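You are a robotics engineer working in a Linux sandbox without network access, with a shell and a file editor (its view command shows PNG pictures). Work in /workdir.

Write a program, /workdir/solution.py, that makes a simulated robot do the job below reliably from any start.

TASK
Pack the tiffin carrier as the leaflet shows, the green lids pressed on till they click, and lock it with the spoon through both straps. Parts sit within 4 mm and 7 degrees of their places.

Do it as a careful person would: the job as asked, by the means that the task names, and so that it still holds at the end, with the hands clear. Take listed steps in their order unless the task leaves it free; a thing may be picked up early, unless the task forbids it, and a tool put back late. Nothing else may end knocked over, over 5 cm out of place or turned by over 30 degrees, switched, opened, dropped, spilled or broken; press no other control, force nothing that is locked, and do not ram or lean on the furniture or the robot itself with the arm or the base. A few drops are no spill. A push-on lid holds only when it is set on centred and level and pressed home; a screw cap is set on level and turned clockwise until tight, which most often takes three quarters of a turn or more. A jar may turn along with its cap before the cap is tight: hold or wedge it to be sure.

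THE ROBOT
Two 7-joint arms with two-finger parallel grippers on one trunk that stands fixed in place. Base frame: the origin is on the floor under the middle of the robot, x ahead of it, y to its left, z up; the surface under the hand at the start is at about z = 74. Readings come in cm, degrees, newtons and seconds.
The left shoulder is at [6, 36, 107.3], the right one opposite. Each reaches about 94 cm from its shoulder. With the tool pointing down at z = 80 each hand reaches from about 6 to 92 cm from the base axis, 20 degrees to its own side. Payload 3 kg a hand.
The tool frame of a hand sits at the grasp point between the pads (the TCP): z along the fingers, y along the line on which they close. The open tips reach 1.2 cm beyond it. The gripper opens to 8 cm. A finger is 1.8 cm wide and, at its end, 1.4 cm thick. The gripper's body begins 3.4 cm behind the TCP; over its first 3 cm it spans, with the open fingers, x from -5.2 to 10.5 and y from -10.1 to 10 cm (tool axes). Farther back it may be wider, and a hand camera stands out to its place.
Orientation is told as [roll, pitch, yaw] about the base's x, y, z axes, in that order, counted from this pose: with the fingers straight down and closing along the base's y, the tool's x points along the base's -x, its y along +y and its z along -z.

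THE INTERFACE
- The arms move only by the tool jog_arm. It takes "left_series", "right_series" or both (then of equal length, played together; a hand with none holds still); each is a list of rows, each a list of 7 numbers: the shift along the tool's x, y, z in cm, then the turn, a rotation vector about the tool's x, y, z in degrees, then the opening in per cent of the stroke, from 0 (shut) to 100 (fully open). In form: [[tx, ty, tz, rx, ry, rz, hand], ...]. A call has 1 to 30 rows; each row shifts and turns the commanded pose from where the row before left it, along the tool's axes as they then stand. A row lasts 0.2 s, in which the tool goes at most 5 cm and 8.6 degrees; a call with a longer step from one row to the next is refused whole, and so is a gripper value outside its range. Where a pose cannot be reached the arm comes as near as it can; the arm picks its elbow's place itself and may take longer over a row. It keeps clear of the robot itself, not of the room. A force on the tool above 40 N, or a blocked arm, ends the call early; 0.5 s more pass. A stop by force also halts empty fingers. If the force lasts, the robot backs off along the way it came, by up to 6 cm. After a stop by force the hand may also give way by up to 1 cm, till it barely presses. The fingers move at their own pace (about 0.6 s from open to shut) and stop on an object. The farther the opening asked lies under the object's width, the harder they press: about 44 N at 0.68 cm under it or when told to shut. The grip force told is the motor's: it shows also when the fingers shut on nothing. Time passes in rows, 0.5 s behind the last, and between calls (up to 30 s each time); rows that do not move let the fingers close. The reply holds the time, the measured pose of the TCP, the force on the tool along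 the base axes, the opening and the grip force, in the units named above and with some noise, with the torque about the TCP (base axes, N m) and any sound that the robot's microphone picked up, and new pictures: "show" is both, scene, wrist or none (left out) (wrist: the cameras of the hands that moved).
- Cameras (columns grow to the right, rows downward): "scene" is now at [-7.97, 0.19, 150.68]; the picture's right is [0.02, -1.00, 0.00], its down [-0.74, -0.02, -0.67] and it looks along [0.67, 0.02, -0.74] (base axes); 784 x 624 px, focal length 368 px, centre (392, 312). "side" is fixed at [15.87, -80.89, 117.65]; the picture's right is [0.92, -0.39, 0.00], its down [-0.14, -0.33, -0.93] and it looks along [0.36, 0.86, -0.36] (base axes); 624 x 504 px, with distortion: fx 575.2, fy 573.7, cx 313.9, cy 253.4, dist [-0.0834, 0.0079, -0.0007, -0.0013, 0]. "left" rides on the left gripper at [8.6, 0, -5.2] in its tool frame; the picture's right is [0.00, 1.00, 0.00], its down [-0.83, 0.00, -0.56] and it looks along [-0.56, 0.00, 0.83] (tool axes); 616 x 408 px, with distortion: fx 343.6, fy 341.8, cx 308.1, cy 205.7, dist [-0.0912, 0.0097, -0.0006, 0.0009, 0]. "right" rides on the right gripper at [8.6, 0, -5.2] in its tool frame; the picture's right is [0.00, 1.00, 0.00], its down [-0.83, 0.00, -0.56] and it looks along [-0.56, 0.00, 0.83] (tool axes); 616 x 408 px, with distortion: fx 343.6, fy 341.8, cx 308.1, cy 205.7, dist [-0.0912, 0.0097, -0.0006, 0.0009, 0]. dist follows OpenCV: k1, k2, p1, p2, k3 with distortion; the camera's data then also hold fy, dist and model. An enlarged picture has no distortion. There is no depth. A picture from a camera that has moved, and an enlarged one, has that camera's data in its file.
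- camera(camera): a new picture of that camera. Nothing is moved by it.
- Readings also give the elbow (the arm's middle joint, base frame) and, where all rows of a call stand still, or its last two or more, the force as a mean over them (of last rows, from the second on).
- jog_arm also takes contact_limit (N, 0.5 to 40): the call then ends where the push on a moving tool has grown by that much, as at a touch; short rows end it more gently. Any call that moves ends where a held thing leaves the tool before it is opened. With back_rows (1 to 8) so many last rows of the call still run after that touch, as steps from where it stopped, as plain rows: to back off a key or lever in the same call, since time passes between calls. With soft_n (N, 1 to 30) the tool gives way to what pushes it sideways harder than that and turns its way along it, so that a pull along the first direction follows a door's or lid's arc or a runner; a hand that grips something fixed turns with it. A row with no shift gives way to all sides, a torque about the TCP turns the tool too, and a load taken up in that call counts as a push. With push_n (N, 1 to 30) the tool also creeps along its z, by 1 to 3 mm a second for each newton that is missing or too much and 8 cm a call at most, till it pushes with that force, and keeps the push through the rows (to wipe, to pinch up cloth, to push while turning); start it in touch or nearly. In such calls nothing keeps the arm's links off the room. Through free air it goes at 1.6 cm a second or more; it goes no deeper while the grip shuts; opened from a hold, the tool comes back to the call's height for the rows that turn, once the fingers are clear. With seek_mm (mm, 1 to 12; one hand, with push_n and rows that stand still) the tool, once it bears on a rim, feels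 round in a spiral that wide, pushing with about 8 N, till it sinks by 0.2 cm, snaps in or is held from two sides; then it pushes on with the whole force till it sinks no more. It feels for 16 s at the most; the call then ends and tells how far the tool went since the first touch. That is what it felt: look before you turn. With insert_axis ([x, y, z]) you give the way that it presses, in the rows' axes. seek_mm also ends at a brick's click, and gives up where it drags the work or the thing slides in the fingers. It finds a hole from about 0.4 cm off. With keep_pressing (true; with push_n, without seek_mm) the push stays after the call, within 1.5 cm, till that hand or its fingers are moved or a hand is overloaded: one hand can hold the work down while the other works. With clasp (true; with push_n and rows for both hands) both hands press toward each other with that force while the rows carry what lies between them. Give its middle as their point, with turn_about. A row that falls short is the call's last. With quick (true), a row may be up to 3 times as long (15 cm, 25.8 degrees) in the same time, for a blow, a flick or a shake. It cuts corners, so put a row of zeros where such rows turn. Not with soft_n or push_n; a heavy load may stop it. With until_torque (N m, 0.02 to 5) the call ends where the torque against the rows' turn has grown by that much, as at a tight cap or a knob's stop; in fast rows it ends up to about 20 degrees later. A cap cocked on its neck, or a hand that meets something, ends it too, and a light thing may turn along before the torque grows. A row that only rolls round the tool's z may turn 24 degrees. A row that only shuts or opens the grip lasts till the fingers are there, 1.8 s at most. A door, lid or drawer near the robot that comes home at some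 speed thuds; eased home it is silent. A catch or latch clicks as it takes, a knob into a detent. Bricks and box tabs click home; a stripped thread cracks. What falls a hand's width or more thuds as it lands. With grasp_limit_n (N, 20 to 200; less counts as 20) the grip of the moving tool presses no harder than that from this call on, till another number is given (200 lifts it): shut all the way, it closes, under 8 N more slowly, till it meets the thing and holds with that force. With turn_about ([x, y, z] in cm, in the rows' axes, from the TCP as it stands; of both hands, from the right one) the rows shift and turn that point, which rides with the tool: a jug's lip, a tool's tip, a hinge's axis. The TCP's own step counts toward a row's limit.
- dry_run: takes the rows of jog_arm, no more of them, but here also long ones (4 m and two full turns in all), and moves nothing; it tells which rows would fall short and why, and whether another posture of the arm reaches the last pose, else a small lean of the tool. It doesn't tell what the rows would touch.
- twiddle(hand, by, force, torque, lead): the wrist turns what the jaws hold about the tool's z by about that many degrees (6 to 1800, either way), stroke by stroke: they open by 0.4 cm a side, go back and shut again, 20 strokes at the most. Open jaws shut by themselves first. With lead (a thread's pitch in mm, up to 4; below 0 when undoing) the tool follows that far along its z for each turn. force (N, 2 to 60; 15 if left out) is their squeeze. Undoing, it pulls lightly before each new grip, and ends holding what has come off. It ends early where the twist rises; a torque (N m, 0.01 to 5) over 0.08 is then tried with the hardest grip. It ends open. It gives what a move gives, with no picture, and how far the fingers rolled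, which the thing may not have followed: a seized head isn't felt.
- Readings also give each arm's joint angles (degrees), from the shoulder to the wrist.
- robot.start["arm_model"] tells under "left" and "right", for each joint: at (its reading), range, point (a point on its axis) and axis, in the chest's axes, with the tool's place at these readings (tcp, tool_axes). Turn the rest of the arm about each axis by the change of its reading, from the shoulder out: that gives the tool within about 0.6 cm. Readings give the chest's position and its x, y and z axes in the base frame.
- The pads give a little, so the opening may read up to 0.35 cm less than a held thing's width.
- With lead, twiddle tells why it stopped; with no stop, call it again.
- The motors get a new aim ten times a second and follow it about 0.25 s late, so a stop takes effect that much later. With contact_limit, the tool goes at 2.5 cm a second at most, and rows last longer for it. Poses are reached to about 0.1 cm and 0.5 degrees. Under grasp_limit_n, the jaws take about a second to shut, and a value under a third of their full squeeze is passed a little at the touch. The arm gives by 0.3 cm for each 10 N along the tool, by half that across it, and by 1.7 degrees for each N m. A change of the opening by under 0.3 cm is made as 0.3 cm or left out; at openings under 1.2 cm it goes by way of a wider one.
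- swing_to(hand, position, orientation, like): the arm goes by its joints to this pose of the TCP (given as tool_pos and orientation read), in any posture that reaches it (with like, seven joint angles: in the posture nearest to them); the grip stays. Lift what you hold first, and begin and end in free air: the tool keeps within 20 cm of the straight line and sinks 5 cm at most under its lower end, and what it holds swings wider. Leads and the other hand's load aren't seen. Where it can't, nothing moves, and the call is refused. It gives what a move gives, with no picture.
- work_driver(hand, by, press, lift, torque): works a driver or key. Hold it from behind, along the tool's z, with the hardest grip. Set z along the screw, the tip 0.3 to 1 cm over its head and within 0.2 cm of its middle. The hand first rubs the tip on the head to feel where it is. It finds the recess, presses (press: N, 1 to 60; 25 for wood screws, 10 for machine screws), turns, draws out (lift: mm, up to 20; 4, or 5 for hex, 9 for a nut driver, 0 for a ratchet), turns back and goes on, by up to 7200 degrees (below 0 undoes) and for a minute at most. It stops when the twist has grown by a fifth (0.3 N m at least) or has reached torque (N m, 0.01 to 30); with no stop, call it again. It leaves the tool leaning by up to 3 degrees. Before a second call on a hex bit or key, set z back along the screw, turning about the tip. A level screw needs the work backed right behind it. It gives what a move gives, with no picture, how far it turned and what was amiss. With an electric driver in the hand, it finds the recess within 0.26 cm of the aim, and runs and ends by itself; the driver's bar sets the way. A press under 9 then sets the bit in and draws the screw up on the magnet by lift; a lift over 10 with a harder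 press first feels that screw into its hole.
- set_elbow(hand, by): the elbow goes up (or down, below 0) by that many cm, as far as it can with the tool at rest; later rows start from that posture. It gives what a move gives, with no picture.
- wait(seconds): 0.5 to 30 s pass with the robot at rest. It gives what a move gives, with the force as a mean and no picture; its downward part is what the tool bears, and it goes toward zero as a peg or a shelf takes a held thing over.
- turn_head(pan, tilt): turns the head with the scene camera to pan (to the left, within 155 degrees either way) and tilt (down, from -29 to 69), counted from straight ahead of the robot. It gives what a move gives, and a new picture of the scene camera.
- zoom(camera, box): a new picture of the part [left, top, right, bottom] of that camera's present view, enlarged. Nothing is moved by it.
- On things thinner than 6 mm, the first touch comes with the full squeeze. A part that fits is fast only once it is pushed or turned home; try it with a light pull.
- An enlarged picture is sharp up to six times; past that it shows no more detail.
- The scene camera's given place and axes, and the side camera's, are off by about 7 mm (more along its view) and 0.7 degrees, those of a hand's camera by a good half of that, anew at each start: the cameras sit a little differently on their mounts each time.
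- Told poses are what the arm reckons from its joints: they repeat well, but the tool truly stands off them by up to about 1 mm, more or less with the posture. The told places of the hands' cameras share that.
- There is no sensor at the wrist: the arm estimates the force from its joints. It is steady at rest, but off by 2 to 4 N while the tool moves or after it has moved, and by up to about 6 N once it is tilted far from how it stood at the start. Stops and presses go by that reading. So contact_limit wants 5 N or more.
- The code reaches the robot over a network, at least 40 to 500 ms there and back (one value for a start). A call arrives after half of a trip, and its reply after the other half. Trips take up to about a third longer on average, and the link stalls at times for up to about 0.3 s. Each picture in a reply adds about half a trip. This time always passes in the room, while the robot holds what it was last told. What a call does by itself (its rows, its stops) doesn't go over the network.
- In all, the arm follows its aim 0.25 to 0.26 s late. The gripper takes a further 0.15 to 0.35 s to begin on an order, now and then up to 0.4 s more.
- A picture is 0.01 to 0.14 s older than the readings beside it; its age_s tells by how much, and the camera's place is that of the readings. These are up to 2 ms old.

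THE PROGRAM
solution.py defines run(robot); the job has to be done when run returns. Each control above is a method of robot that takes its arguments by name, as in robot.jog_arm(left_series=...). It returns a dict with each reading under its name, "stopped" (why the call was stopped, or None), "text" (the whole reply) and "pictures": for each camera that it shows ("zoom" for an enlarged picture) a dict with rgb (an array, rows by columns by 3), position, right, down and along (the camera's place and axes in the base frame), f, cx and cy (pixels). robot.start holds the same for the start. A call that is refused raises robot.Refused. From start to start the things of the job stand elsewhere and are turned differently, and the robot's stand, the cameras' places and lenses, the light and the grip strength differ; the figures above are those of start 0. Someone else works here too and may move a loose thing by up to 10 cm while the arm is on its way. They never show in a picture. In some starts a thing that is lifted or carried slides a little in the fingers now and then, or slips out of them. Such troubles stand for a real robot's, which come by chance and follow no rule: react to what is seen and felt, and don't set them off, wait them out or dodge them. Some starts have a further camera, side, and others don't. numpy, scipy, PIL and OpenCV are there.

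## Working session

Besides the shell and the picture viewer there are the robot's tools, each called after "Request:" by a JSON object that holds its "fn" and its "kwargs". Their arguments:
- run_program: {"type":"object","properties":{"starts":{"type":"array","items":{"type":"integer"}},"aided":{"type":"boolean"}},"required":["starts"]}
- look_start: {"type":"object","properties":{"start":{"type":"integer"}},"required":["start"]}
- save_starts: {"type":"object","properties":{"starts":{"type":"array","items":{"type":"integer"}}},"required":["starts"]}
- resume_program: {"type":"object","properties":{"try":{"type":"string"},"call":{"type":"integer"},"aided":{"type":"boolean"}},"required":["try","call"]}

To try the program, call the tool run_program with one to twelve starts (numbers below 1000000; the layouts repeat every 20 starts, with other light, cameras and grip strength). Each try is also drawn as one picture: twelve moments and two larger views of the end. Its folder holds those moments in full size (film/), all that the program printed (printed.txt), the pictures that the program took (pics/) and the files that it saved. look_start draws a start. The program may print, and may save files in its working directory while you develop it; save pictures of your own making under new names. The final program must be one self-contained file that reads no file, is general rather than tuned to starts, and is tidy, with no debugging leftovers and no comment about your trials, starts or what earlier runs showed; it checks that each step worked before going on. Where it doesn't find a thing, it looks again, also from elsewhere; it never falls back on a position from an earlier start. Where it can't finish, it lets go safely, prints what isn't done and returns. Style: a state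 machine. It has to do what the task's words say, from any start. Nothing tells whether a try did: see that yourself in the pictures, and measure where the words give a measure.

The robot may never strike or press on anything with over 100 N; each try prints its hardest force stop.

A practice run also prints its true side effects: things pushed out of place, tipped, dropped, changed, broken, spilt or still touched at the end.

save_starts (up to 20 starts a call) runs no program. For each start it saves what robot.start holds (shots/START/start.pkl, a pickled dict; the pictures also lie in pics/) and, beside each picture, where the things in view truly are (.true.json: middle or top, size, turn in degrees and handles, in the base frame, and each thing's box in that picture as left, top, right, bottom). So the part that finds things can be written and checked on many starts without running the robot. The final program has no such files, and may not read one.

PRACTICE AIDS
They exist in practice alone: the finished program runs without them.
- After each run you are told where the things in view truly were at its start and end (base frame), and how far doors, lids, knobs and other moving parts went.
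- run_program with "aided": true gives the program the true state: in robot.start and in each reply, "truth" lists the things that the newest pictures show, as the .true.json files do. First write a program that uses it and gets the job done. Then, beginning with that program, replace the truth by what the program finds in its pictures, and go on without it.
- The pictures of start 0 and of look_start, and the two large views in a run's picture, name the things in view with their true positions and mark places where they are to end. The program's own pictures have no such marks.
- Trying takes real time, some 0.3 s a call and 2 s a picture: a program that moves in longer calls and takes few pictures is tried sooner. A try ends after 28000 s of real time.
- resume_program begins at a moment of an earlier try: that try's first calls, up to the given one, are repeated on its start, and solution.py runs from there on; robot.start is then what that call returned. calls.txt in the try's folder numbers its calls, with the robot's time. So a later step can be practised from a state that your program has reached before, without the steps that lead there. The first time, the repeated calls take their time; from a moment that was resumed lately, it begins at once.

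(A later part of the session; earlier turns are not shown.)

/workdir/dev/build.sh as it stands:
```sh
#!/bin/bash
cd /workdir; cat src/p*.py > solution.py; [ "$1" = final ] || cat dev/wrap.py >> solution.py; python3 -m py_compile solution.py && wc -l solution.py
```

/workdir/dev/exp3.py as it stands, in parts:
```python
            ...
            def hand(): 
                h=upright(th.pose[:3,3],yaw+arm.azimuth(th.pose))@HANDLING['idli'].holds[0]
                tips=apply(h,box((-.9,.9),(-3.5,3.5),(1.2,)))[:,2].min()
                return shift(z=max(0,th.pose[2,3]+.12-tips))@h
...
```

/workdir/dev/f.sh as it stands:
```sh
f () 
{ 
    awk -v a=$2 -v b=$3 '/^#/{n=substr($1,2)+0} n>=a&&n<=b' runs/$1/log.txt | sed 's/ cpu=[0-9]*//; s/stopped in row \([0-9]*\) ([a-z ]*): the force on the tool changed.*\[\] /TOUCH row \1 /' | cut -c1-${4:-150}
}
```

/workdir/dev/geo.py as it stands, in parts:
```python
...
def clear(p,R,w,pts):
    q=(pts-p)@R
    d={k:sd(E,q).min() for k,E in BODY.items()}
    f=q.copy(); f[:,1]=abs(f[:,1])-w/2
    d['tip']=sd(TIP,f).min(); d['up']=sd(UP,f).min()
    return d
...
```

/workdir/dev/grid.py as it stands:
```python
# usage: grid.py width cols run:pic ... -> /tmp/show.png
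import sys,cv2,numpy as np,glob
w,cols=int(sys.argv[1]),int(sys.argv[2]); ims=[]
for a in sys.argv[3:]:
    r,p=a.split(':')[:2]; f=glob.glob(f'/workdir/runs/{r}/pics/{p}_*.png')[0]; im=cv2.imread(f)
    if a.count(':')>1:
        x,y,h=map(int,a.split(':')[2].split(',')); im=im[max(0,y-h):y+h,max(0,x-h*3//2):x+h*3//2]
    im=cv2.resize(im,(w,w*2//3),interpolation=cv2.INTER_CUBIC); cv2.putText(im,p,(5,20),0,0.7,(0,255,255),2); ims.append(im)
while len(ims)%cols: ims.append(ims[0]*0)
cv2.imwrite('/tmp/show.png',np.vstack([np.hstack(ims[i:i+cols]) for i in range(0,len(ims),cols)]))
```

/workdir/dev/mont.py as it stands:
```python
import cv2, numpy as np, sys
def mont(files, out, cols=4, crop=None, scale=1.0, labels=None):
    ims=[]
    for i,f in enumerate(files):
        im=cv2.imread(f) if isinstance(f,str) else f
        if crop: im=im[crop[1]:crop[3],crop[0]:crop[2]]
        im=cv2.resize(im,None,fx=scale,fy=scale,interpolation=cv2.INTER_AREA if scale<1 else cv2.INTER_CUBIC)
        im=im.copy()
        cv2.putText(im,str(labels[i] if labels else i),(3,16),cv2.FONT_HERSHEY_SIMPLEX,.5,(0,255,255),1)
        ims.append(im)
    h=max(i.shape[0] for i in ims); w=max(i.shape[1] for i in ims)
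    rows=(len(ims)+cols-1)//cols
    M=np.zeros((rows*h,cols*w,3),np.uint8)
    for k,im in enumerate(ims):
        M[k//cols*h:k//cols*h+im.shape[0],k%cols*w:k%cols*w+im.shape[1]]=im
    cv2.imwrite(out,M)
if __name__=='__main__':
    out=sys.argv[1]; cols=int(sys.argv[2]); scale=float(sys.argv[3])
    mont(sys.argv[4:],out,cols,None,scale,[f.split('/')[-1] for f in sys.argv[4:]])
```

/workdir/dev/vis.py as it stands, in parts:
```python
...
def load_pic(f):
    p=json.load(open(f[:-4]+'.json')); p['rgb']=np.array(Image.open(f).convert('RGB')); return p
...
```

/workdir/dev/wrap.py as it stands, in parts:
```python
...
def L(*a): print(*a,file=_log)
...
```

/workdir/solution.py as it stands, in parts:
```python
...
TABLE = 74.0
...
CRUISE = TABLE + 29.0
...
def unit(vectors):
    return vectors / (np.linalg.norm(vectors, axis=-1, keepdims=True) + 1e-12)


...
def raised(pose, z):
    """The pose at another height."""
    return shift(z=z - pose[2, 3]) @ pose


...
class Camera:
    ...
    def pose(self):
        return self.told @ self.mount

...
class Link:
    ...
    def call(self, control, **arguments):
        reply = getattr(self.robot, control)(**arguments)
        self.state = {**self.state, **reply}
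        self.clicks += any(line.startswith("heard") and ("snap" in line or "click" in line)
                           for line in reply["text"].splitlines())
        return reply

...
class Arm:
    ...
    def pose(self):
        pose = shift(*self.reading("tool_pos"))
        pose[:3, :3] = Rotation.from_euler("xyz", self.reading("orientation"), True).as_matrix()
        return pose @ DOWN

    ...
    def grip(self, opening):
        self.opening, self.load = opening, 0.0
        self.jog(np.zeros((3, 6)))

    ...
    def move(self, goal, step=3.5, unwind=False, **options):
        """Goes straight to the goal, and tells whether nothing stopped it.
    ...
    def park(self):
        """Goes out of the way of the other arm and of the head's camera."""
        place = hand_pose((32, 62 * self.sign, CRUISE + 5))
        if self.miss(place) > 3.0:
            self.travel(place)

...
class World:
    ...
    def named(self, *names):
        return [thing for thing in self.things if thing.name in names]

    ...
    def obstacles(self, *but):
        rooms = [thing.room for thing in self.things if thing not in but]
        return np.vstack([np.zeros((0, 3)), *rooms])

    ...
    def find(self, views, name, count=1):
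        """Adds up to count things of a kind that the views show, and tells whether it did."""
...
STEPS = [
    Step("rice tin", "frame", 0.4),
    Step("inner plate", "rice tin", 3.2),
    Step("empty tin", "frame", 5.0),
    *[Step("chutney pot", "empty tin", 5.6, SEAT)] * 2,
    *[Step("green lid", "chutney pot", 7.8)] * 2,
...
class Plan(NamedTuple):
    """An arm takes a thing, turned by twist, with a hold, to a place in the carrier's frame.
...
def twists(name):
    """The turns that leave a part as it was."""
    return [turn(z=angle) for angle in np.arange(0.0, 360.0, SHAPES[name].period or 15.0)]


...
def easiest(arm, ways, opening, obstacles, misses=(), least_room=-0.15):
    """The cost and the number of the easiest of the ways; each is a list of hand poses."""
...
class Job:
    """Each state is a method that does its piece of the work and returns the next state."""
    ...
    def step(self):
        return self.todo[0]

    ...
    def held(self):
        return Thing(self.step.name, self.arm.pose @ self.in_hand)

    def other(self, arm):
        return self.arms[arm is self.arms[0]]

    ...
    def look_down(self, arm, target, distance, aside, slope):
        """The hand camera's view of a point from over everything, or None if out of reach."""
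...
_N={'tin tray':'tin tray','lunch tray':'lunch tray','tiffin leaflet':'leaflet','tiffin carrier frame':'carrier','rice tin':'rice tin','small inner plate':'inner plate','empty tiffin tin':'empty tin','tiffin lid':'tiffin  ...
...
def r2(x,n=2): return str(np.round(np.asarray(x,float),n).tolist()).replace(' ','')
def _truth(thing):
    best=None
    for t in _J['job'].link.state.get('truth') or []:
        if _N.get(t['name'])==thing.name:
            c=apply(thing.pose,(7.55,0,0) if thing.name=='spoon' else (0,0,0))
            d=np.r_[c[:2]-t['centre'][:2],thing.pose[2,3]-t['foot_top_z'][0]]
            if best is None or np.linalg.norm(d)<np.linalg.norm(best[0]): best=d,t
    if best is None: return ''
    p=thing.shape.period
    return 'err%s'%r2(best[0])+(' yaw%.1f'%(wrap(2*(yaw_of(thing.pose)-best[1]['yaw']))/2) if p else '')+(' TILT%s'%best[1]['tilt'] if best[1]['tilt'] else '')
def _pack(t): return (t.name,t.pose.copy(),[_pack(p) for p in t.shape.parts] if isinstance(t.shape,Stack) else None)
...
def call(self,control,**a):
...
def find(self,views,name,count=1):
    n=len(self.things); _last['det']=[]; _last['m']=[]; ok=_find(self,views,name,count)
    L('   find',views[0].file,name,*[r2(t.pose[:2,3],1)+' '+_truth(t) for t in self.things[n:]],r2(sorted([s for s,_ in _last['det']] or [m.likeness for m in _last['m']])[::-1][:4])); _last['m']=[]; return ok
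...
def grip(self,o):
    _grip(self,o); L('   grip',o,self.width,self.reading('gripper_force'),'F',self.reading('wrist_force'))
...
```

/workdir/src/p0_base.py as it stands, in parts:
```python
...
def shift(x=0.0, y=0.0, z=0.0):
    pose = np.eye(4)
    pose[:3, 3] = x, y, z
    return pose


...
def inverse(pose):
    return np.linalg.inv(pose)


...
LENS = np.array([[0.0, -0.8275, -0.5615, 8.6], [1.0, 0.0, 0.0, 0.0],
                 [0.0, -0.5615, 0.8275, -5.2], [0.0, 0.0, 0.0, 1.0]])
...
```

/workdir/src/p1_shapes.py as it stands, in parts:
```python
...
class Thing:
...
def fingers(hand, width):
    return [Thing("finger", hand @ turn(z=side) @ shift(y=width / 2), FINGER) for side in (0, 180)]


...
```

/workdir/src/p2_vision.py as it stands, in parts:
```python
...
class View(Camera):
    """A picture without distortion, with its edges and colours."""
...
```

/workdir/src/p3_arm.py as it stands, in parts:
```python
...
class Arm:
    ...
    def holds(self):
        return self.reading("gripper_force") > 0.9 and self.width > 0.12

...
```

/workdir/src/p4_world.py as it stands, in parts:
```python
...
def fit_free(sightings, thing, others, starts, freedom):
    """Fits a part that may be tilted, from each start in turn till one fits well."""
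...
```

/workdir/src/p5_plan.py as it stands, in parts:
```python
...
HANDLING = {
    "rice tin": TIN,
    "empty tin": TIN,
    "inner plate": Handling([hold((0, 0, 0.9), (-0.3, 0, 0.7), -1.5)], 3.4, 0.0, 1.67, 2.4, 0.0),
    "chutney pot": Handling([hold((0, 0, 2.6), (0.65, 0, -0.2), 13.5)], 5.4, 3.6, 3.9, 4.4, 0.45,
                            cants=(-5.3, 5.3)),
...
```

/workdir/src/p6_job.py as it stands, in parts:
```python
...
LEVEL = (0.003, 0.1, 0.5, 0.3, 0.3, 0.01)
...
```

View /tmp/show.png

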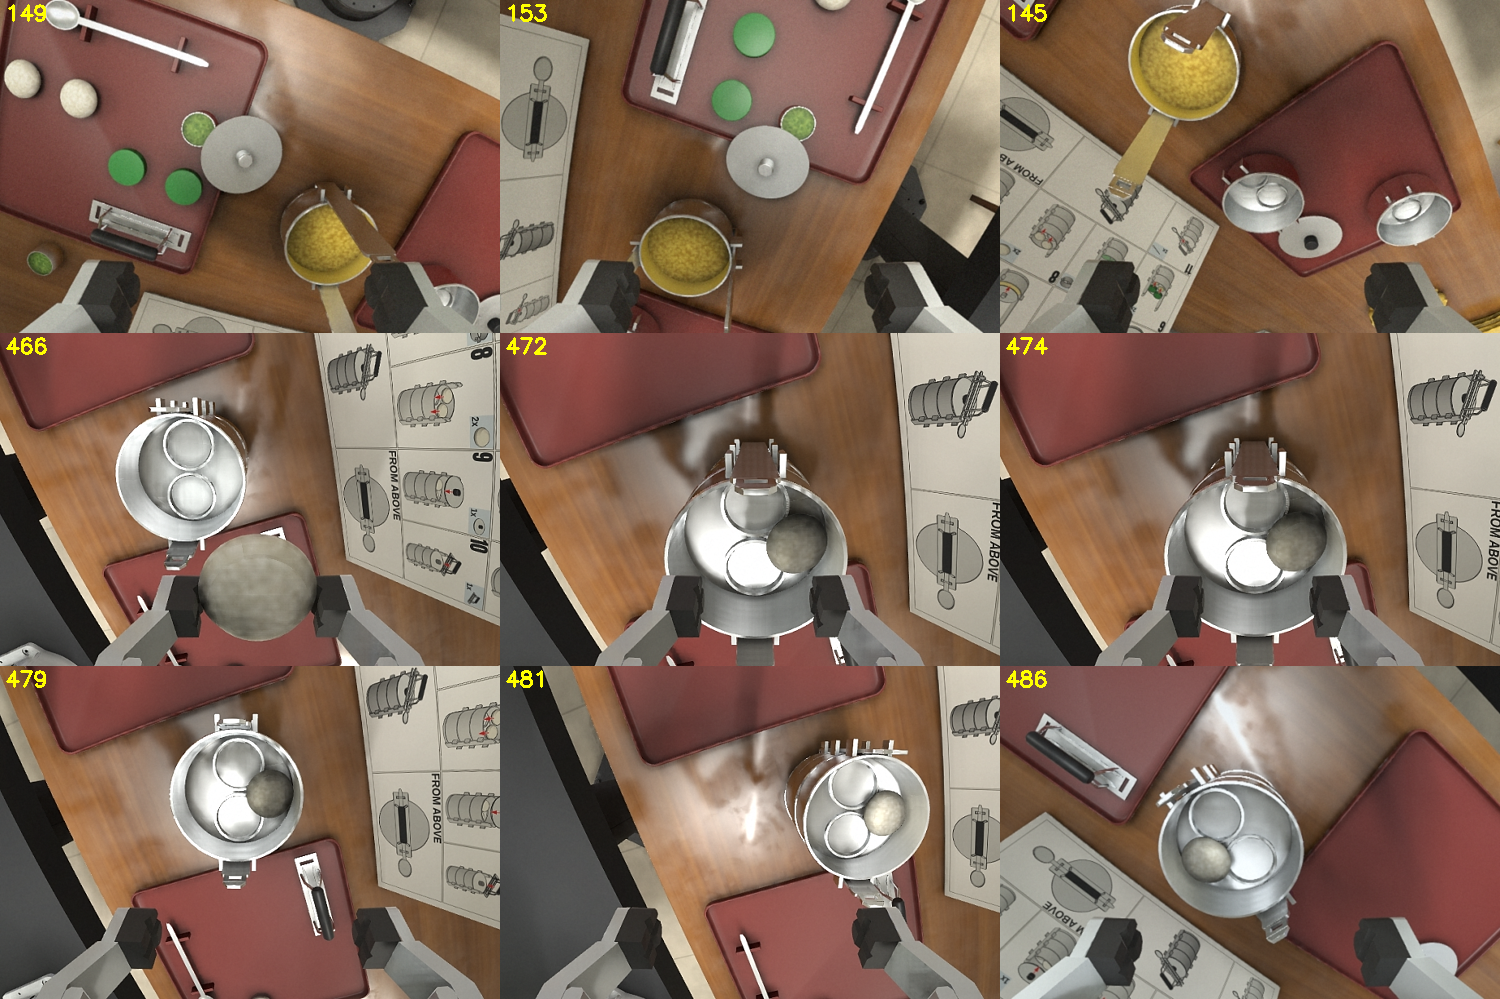

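```bash
cd /workdir && grep -H "SLIDE" runs/*/log.txt | grep -v "t=" | sed 's|runs/||; s|/log.txt: *| |; s/SLIDE //' | cut -c1-110 | tail -60; source dev/f.sh; f 033_start110 96 125 150 | head -30
```

```text
023_start8 #862 idli lower [-0.1,0.0,1.2,0.0,25.5] w 4.32 z 87
023_start8 #884 idli carry [-0.0,0.1,0.0,3.0,0.1] w 4.32 z 103
023_start8 #895 idli lower [0.0,-0.0,-0.2,-3.0,0.7] w 4.32 z 88
023_start8 #896 idli lower [-0.0,0.0,1.1,0.0,25.4] w 4.32 z 87
023_start9 #136 empty tin align [0.1,0.0,0.2,0.0,4.5] w 0.29 z 99
023_start9 #145 empty tin lower [-0.1,-0.0,0.4,1.0,1.0] w 0.26 z 85
023_start9 #308 green lid carry [-0.0,0.1,-0.0,3.0,-4.1] w 4.52 z 103
023_start9 #486 idli lower [0.1,0.0,-0.4,0.0,-0.6] w 4.38 z 88
023_start9 #487 idli lower [-0.5,0.0,1.2,0.0,96.0] w 4.32 z 87
023_start9 #520 idli lower [0.1,-0.1,-0.2,0.0,1.0] w 4.32 z 88
023_start9 #521 idli lower [-0.6,0.0,1.1,0.0,94.4] w 4.35 z 87
023_start9 #543 idli carry [-0.1,0.0,-0.0,3.0,1.2] w 4.32 z 103
023_start9 #557 idli lower [0.2,-0.0,-0.3,-3.0,-0.5] w 4.32 z 88
023_start9 #558 idli lower [-0.4,-0.1,1.1,0.0,95.5] w 4.35 z 87
023_start9 #594 idli lower [0.0,-0.0,-0.2,0.0,0.6] w 4.35 z 88
023_start9 #595 idli lower [-0.4,-0.0,1.1,0.0,95.0] w 4.35 z 87
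023_start9 #618 idli align [-0.0,0.0,-0.0,3.0,0.6] w 4.32 z 103
023_start9 #630 idli lower [0.1,-0.0,-0.2,-3.0,0.6] w 4.32 z 88
023_start9 #631 idli lower [-0.5,0.2,1.2,0.0,94.0] w 4.35 z 87
023_start9 #651 idli carry [0.0,-0.0,-0.1,3.0,-0.3] w 4.32 z 103
023_start9 #665 idli lower [0.1,-0.0,-0.2,-3.0,-0.2] w 4.35 z 88
023_start9 #666 idli lower [-0.5,0.1,1.1,0.0,94.9] w 4.35 z 87
023_start9 #700 idli lower [-0.3,0.1,0.9,0.0,95.1] w 4.32 z 87
023_start9 #724 idli align [-0.0,-0.1,-0.0,3.0,0.3] w 4.32 z 103
023_start9 #735 idli lower [0.1,0.1,-0.2,-3.0,0.1] w 4.35 z 88
023_start9 #736 idli lower [-0.4,0.0,1.2,0.0,94.9] w 4.35 z 87
023_start9 #758 idli carry [0.1,-0.1,-0.1,3.0,0.3] w 4.35 z 103
023_start9 #772 idli lower [0.1,0.1,-0.3,-3.0,0.4] w 4.35 z 88
023_start9 #773 idli lower [-0.5,-0.0,1.1,0.0,94.6] w 4.35 z 87
023_start9 #794 idli carry [-0.0,0.0,-0.1,3.0,0.3] w 4.32 z 103
023_start9 #806 idli lower [0.1,-0.1,-0.2,-3.0,0.9] w 4.35 z 88
023_start9 #807 idli lower [-0.5,0.2,1.1,0.0,94.0] w 4.35 z 87
023_start9 #840 idli lower [0.0,0.0,-0.2,0.0,0.1] w 4.35 z 88
023_start9 #841 idli lower [-0.4,0.1,1.0,0.0,95.0] w 4.32 z 87
023_start9 #875 idli lower [0.1,-0.0,-0.3,0.0,0.2] w 4.35 z 88
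023_start9 #876 idli lower [-0.4,0.1,1.0,0.0,94.3] w 4.35 z 87
024_start13 #214 chutney pot lower [-0.0,-0.0,0.2,5.0,-4.1] w 3.9 z 85
024_start13 #471 tiffin lid carry [-0.0,0.9,13.1,0.0,179.0] w 0.0 z 90
024_start15 #71 rice tin lower [0.0,0.0,0.2,1.0,3.5] w 0.31 z 82
024_start15 #113 inner plate lower [-0.0,0.0,0.2,0.0,4.6] w 1.64 z 79
024_start15 #351 empty tin carry [-0.1,6.4,16.4,1.0,2.0] w 0.0 z 96
024_start15 #490 tiffin lid carry [0.0,-0.1,0.6,0.0,0.4] w 2.22 z 103
024_start17 #229 chutney pot carry [-0.0,0.1,0.2,6.0,8.8] w 3.87 z 103
024_start17 #413 idli carry [-0.1,-0.0,0.1,0.0,-5.4] w 4.32 z 103
024_start17 #568 spoon carry [0.2,0.0,0.6,5.0,-0.2] w 2.82 z 103
024_start17 #579 spoon aim_spoon [-0.0,-0.1,0.1,-5.0,1.0] w 2.82 z 92
024_start18 #57 rice tin carry [-1.0,-26.8,54.2,52.0,-7.9] w 0.0 z 101
024_start19 #562 spoon thread [-0.0,0.0,0.1,3.0,0.3] w 2.86 z 92
024_start24 #145 empty tin align [0.2,0.1,0.1,0.0,3.3] w 0.32 z 99
024_start24 #519 handle align [-0.0,-0.0,0.1,3.0,-0.9] w 1.48 z 98
024_start29 #58 rice tin carry [-0.1,0.2,0.1,0.0,0.5] w 0.37 z 103
033_start108 #61 rice tin align [-0.1,0.0,0.3,1.0,-3.3] w 0.3 z 103
033_start108 #111 inner plate carry [-0.1,0.0,0.9,0.0,-2.0] w 1.58 z 103
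033_start108 #112 inner plate carry [2.5,-1.1,24.9,20.0,-43.1] w 0.0 z 103
033_start110 #105 inner plate carry [0.4,-0.4,16.6,0.0,-2.0] w 0.0 z 93
033_start110 #125 inner plate carry [0.1,-0.0,0.2,0.0,1.0] w 1.64 z 103
033_start110 #503 tiffin lid carry [-0.2,0.0,0.0,0.0,-0.3] w 2.27 z 103
033_start110 #541 handle align [-0.1,0.1,0.1,4.0,0.1] w 1.47 z 103
033_start110 #551 handle align [0.0,0.1,0.0,-3.0,-0.0] w 1.47 z 99
033_start110 #598 spoon aim_spoon [-0.1,-0.1,-0.1,3.0,0.0] w 2.85 z 92
#99 t=207 GRASP inner plate
   feel -0.03 miss 0.06 F [-0.4, 0.3, 0.4]
   grip 0.0 1.66 36.1 F [-0.6, 0.3, 0.1]
#103 t=216 LIFT inner plate
#104 t=218 CARRY inner plate
     #105 jog_arm stopped in row 4 (right hand): the held thing left the tool; the commanded pose is now the ['heard: thud'] F [-1.3, -0.2, -0.8] [51.
     #105 SLIDE inner plate carry [0.4,-0.4,16.6,0.0,-2.0] w 0.0 z 93
#105 t=220 RECOVER inner plate
   grip 2.4 2.41 0.1 F [-0.9, -0.1, -0.8]
#107 t=224 CHOOSE inner plate
#107 t=224 SEARCH inner plate
   find p27r inner plate [51.7,-37.5] err[-0.07,0.06,0.0] [0.88,0.17,0.09,0.09]
#110 t=227 CHOOSE inner plate
   plan right cost 2.0  lean -2 [51.7,-37.5,74.4] yaw 30 place [-0.08,-0.01,3.2] 30
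#110 t=227 APPROACH inner plate
   loc p28r inner plate L0.89 q0.89 n105 d [0.02,-0.03,0.0] -0.0 err[-0.04,0.03,0.0] 
   loc p28r green lid L0.70 q0.70 n52 d [-0.0,-0.05,-0.0] 0.0 err[-0.07,-0.05,-0.0] 
   loc p28r handle L0.56 q0.77 n167 d [0.04,0.01,-0.0] 0.2 err[-0.09,-0.0,-0.0] yaw0.2 
   loc p29r inner plate L0.93 q0.93 n220 d [0.04,0.04,-0.03] -0.0 err[-0.01,0.07,-0.03] 
#116 t=236 GRASP inner plate
     #121 jog_arm TOUCH row 8 F [-0.8, 1.4, 1.7] [51.52, -37.64, 75.94]
   feel -0.03 miss 0.10 F [-0.8, 1.4, 1.7]
   grip 0.0 1.66 35.7 F [-0.7, 0.9, 1.9]
#122 t=248 LIFT inner plate
#123 t=250 CARRY inner plate
     #125 SLIDE inner plate carry [0.1,-0.0,0.2,0.0,1.0] w 1.64 z 103
   free ['p30r'] inner plate L0.67 d [-0.01,-0.07,-0.38] [-0.1,-0.5,-0.0] err[-0.03,0.09,-0.12]
   loc p30r carrier L0.73 q0.73 n663 d [-0.09,0.1,0.02] -0.1 err[-0.06,0.02,-0.01] yaw-0.2 
```

```bash
cd /workdir && source dev/f.sh; for s in 66 69; do awk '/CARRY spoon/{p=1} p' runs/031_start$s/log.txt | sed 's/ cpu=[0-9]*//; s/stopped in row \([0-9]*\) ([a-z ]*): the force on the tool changed.*\[\] /TOUCH row \1 /' | cut -c1-120 | tail -42 | grep -v "grip\|CHOOSE"; echo; done; grep -h -A1 "CHOOSE spoon" runs/03[01]_*/log.txt | grep plan | awk '{print $2,$6}' | sort | uniq -c; A=032_start108;  python3 dev/grid.py 500 3 $A:613:308,340,68 $A:631:308,340,68 $A:641:308,340,68 $A:652:308,340,68 $A:669:308,340,68 $A:685:308,340,68
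```

```text
#554 t=1056 CARRY spoon
   loc p106l carrier L0.52 q0.52 n567 d [0.31,-0.06,-0.02] -0.3  
#557 t=1065 ALIGN spoon
#559 t=1070 AIM_SPOON spoon
   free ['p107R', 'p108l'] spoon L0.59 d [-0.29,-0.02,0.3] [-1.4,-7.1,-0.2] 
#565 t=1077 AIM_SPOON spoon
   free ['p109R', 'p110l'] spoon L0.67 d [-0.12,0.06,-0.13] [4.2,-1.5,-0.6] 
   free ['p111R', 'p112l'] spoon L0.69 d [-0.12,0.03,0.04] [1.0,-0.0,-0.3] 
   free ['p113R', 'p114l'] spoon L0.68 d [-0.09,0.01,-0.0] [0.2,-0.1,-0.1] 
#582 t=1097 THREAD spoon
   feel -0.04 miss 0.06 F [-1.9, -1.1, -1.4]
#585 t=1102 UNJAM spoon
#586 t=1104 ALIGN spoon
#586 t=1104 AIM_SPOON spoon
   free ['p116R', 'p117l'] spoon L0.73 d [-0.0,-0.05,-0.11] [-0.7,-0.2,0.2] 
#593 t=1113 CARRY spoon
   loc p118l carrier L0.55 q0.55 n500 d [1.39,0.08,-0.01] 0.4  
#596 t=1118 ALIGN spoon
#598 t=1123 AIM_SPOON spoon
   free ['p119R', 'p120l'] spoon L0.71 d [-0.14,-0.03,-0.0] [-0.1,-0.1,-0.1] 
#607 t=1134 THREAD spoon
   feel 0.01 miss 0.07 F [1.1, -1.0, -0.1]
   feel 0.01 miss 0.05 F [0.2, -1.6, 1.1]
   feel 0.07 miss 0.07 F [1.2, -3.2, 2.2]
#614 t=1149 RELEASE spoon
#618 t=1158 INSPECT spoon
   loc p123l carrier L0.55 q0.55 n657 d [0.3,0.04,0.01] 0.9  
   loc p124l carrier L0.47 q0.47 n709 d [-0.19,0.1,-0.01] -0.5  
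   free ['p123l', 'p124l'] spoon L0.73 d [-0.12,0.1,-0.13] [0.2,-0.1,-0.6] 
#623 t=1166 FINISH 

   travel miss 0.10 [37.0,-3.0,92.0] [-21.0,-10.0,70.0,153.0,-12.0,18.0,58.0]
#567 t=1141 AIM_SPOON spoon
   free ['p106L', 'p107r'] spoon L0.62 d [-0.51,-0.07,0.1] [-1.4,-0.1,0.4] 
   free ['p108L', 'p109r'] spoon L0.60 d [-0.07,-0.05,0.09] [-1.1,0.4,0.1] 
   free ['p110L', 'p111r'] spoon L0.61 d [0.07,-0.0,0.01] [-0.2,0.1,-0.2] 
#580 t=1161 THREAD spoon
   feel -0.08 miss 0.10 F [-0.1, -2.1, -0.1]
     #585 jog_arm TOUCH row 4 F [-0.3, -2.6, 0.1] [51.51, -2.03, 91.67]
     #586 jog_arm TOUCH row 5 F [-0.9, -3.4, 0.4] [51.87, -1.95, 91.67]
   feel 0.21 miss 0.21 F [-2.5, -1.2, 2.1]
#588 t=1177 UNJAM spoon
#589 t=1184 ALIGN spoon
#589 t=1184 AIM_SPOON spoon
   free ['p114L', 'p115r'] spoon L0.58 d [0.28,0.11,-0.38] [4.9,-1.8,-0.3] 
   free ['p116L', 'p117r'] spoon L0.65 d [-0.64,-0.06,0.33] [-3.8,1.3,0.1] 
   free ['p118L', 'p119r'] spoon L0.64 d [-0.56,-0.01,0.0] [0.2,-0.1,0.1] 
#607 t=1207 THREAD spoon
   feel -0.07 miss 0.07 F [0.1, -2.1, 0.0]
   feel 0.04 miss 0.08 F [-1.2, -1.9, 1.0]
   feel -0.01 miss 0.04 F [1.7, 0.1, 0.5]
#614 t=1223 RELEASE spoon
#618 t=1232 INSPECT spoon
   loc p122r carrier L0.43 q0.43 n713 d [0.71,0.11,-0.02] 0.1  
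   loc p123r carrier L0.46 q0.46 n746 d [-0.07,-0.15,0.02] 0.2  
   free ['p122r', 'p123r'] spoon L0.64 d [-0.58,0.02,-0.12] [-3.2,-0.6,-1.0] 
   plan left cost 0.2  lean -18 [53.5,-2.0,90.6] yaw 2 place [-9.7,0.0,16.78] 0
#626 t=1252 GRASP spoon
   feel -0.03 miss 0.06 F [2.2, 0.3, 0.4]
#632 t=1264 LIFT spoon
#632 t=1264 SLIDE spoon
   feel 0.02 miss 0.02 F [2.4, 0.5, 0.5]
#633 t=1266 RELEASE spoon
#636 t=1273 INSPECT spoon
   loc p124l carrier L0.41 q0.41 n718 d [-0.03,-0.08,0.06] -0.1  
   loc p125l carrier L0.40 q0.40 n755 d [0.06,0.12,-0.03] -0.2  
   free ['p124l', 'p125l'] spoon L0.54 d [-0.13,0.04,-0.02] [-0.9,0.2,-1.3] 
#641 t=1281 FINISH 

      1 left -18
      1 left -9
     20 right -18
      1 right -9
      1 right 0
      1 right lean
```

View /tmp/show.png

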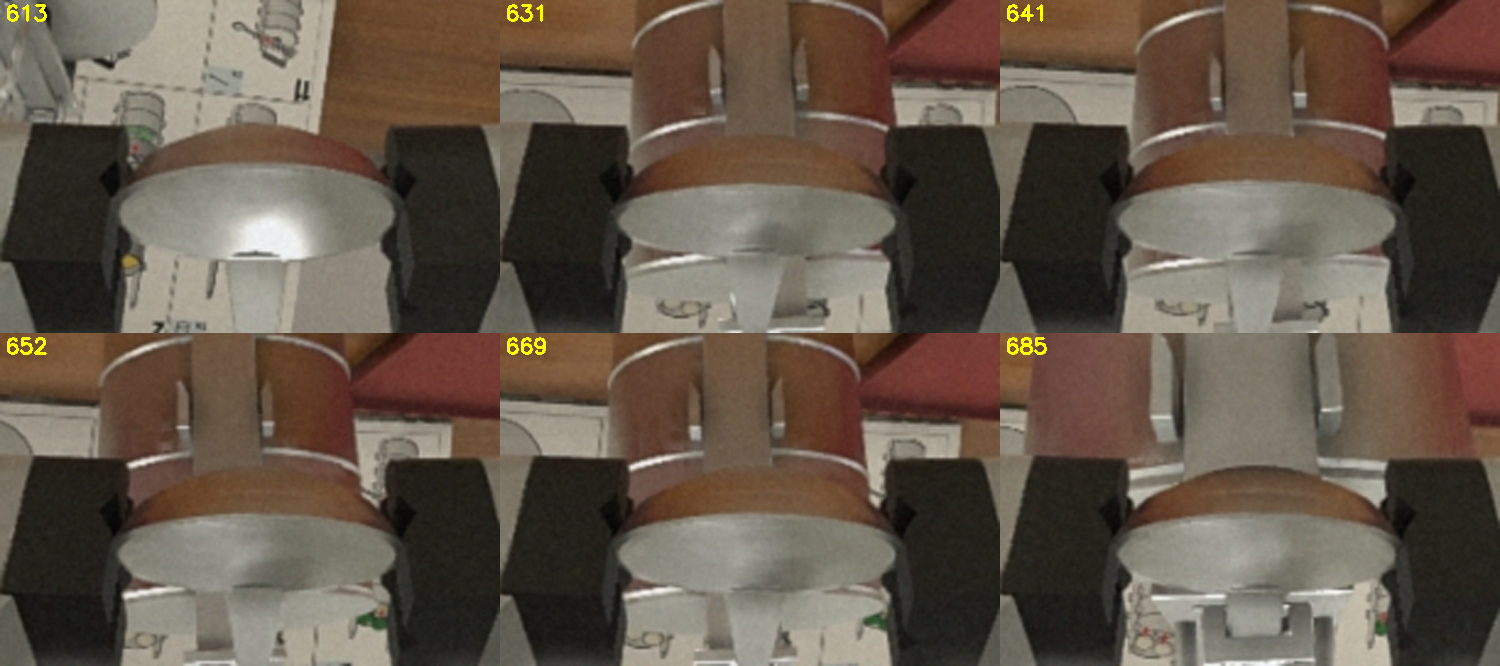

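```bash
cd /workdir && cat > /tmp/a.py <<'E'
import sys; sys.path.insert(0,'/workdir/dev')
from vis import *
import ast
dz=[]
for d in sorted(glob.glob('/workdir/runs/03[013]_*')):
    st=None
    for l in open(d+'/log.txt'):
        m=re.match(r'#\d+ t=\S+ cpu=\S+ (\w+) ?(.*)',l)
        if m: st=m.groups()
        m=re.match(r'\s+free \S+ (idli|green lid|inner plate|chutney pot|tiffin lid) L(\S+) d (\S+) (\S+)',l)
        if m and st[0] in('CARRY','ALIGN'): dz.append((m.group(1),st[0],ast.literal_eval(m.group(3))[2],float(m.group(2)),d[-7:]))
for n in 'idli','green lid','inner plate','chutney pot','tiffin lid':
    for s in 'CARRY','ALIGN':
        v=sorted(x[2] for x in dz if x[:2]==(n,s)); print(n,s,len(v),v[:4],np.median(v) if v else '',v[-3:])
pic=load_pic('/workdir/runs/032_start110/pics/466_left.png'); v=View(pic,np.eye(4)); hand=v.told@inverse(LENS)
v.hiders=fingers(hand,4.3); t=Thing('idli',hand@inverse(HANDLING['idli'].holds[0]))
s,p=fit_free([v],t,[],[shift(z=-k)@t.pose for k in (0,.4,.8,-.3)],LEVEL); print(s,(inverse(t.pose)@p)[:3,3].round(2))
E
python3 /tmp/a.py; awk 'NR>=412 && NR<=440{printf "%s:%s:%s ", $1,$2,substr($4,1,3)}' runs/032_start110/calls.txt; echo; grep -h -B1 -m1 "ALIGN idli" runs/030_start5[2-6]/log.txt | cut -c1-60;  grep -h -A1 "CARRY idli" runs/030_start5[2-4]/log.txt | cut -c1-90
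```

```text
idli CARRY 46 [-0.52, -0.51, -0.37, -0.27] -0.18 [-0.03, -0.01, 0.04]
idli ALIGN 48 [-0.31, -0.25, -0.06, -0.06] 0.015 [0.07, 0.13, 0.34]
green lid CARRY 46 [-0.31, -0.24, -0.22, -0.2] -0.09 [0.03, 0.05, 0.11]
green lid ALIGN 46 [-0.13, -0.12, -0.08, -0.07] 0.0 [0.06, 0.06, 0.08]
inner plate CARRY 23 [-0.74, -0.6, -0.48, -0.38] -0.07 [-0.02, -0.02, 0.02]
inner plate ALIGN 23 [-0.09, -0.07, -0.06, -0.01] 0.01 [0.04, 0.04, 0.04]
chutney pot CARRY 46 [-0.44, -0.42, -0.32, -0.25] -0.07 [0.04, 0.07, 0.1]
chutney pot ALIGN 46 [-0.11, -0.1, -0.09, -0.09] -0.01 [0.08, 0.08, 0.12]
tiffin lid CARRY 23 [-0.77, -0.31, -0.21, -0.21] -0.07 [-0.02, 0.01, 0.04]
tiffin lid ALIGN 27 [-0.04, -0.04, -0.04, -0.03] -0.01 [0.02, 0.02, 0.07]
0.5445624760574611 [ 0.    0.27 -0.76]
412:822.9:jog 413:824.2:jog 414:826.6:jog 415:829.5:jog 416:834.2:jog 417:834.5:cam 418:837.0:jog 419:839.0:jog 420:840.4:jog 421:841.9:jog 422:843.3:jog 423:843.5:cam 424:845.2:jog 425:845.5:cam 426:847.5:jog 427:849.9:jog 428:852.1:jog 429:854.1:swi 430:854.4:cam 431:857.0:swi 432:857.4:cam 433:862.3:swi 434:865.6:swi 435:867.0:jog 436:867.5:cam 437:869.2:jog 438:872.0:swi 439:873.4:jog 440:873.6:cam 
   loc p79r carrier L0.54 q0.54 n1024 d [-0.2,0.07,-0.07] 0.
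#413 t=782 cpu=76 ALIGN idli
--
   loc p76r carrier L0.66 q0.66 n1048 d [0.01,0.19,-0.02] 0.
#379 t=714 cpu=71 ALIGN idli
--
   loc p81r carrier L0.65 q0.65 n1054 d [0.03,-0.05,-0.04] 0
#421 t=797 cpu=79 ALIGN idli
--
   loc p79r carrier L0.65 q0.65 n940 d [-0.19,-0.21,0.02] -0
#395 t=708 cpu=76 ALIGN idli
--
   loc p76l carrier L0.64 q0.64 n1004 d [-0.05,-0.01,-0.02] 
#386 t=702 cpu=67 ALIGN idli
#410 t=776 cpu=75 CARRY idli
   free ['p79r'] idli L0.68 d [-0.0,-0.07,-0.2] [0.1,-0.9,-0.0] 
--
#452 t=847 cpu=81 CARRY idli
   free ['p86r'] idli L0.53 d [0.0,0.09,-0.11] [0.0,0.2,-0.0] 
--
#376 t=707 cpu=70 CARRY idli
   free ['p76r'] idli L0.52 d [0.0,-0.1,-0.06] [-0.0,0.2,-0.0] 
--
#421 t=784 cpu=76 CARRY idli
   free ['p83r'] idli L0.69 d [-0.0,0.1,-0.2] [0.1,-0.9,0.0] 
--
#417 t=785 cpu=78 CARRY idli
   free ['p81r'] idli L0.51 d [0.0,0.04,0.04] [-0.0,0.4,-0.0] 
--
#464 t=871 cpu=84 CARRY idli
   free ['p88r'] idli L0.64 d [-0.0,-0.08,-0.51] [-0.0,-0.5,-0.0] 
```

```bash
cd /workdir && cp -r src dev/src_032 && cat > dev/drop.py <<'E'

# ======== drop experiment ========
_rng=np.random.default_rng(int(abs(time.time()*1000))%100000)
_drops=open('drops.pkl','wb')
def _choose(self):
    _J['job']=self; _J['state']='choose'; self.visits.clear()
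    if not hasattr(self,'left'): self.left=[s for s in STEPS]; _rng.shuffle(idx:=np.arange(13)); self.left=[STEPS[i] for i in idx]; self.tries=0
    self.tries+=1
    if self.tries>3: self.left.pop(0); self.tries=1
    while self.left:
        self.todo=self.left; name=self.step.name; plans=[]
        fresh=[t for t in self.world.named(name) if not getattr(t,'dropped',0)]
        keep=self.world.things
        if fresh:
            for arm,grasp in itertools.product(self.arms,HANDLING[name].holds):
                ways=[[fresh[0].pose@tw@grasp] for tw in twists(name)]
                c,i=easiest(arm,ways,HANDLING[name].wide,self.world.obstacles(fresh[0]))
                plans.append(Plan(c+(arm.sign*(fresh[0].pose[1,3]-self.world.carrier.pose[1,3])<0),arm,fresh[0],twists(name)[i],grasp,np.eye(4),np.eye(4)))
            self.plan=min(plans,key=cost_of)
            if self.plan.cost<np.inf:
                self.other(self.arm).park(); return self.approach
        self.left.pop(0)
    _drops.close(); return None
def _carry(self):
    arm=self.arm; name=self.step.name
    arm.move(raised(arm.pose,CRUISE)); d=self.world.carrier.pose[:3,3]-self.held.pose[:3,3]; d[2]=0
    way=min(np.linalg.norm(d)-13,25)*_rng.uniform(0.1,1); way=max(way,0.5); d=unit(d)
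    arm.move(shift(*d*max(way-6,0))@arm.pose); arm.load=0
    v=arm.pose[:3,:3].T@d*min(way,6)/3
    g=100*min(8,arm.width+2.5)/8
    self.link.call('jog_arm',**{arm.side+'_series':[[*map(float,v),0,0,0,float(g)]]*4+[[0,0,0,0,0,0,float(g)]]*4})
    arm.opening=8.0; self.last_seen=self.held.pose
    _after(self); return self.choose
def _after(self):
    name=self.step.name; place=raised(self.last_seen,TABLE)[:3,3]; arm=self.arms[int(place[1]<0)]; views=[]; T={}
    for aside in (0,-90,90):
        v=self.look_down(arm,place,36,aside,75)
        if v: views.append(v); T=self.link.state.get('truth')
    ts=[t for t in T or [] if _N.get(t['name'])==name]
    t=min(ts,key=lambda t:np.linalg.norm(np.array(t['centre'][:2])-place[:2]),default=None)
    L('DROP',name,r2(place,0),t and (t['centre'],t['tilt'],t['foot_top_z']))
    pickle.dump(dict(name=name,place=place,views=[(v.file,v.mount.copy(),[_pack(h) for h in v.hiders]) for v in views],things=[_pack(o) for o in self.world.things],truth=T,mine=t),_drops); _drops.flush()
    n=len(self.world.things)
    if views and self.world.find(views[:1],name): self.world.things[n].dropped=1
    self.left.pop(0); self.tries=0
def _recover(self):
    self.arm.grip(8.0); self.last_seen=self.held.pose; self.arm.move(raised(self.arm.pose,CRUISE)); _after(self); return self.choose
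Job.choose=_choose; Job.carry=_carry; Job.recover=_recover
E
dev/build.sh && cat dev/drop.py >> solution.py && python3 -m py_compile solution.py
```

```text
2091 solution.py
```

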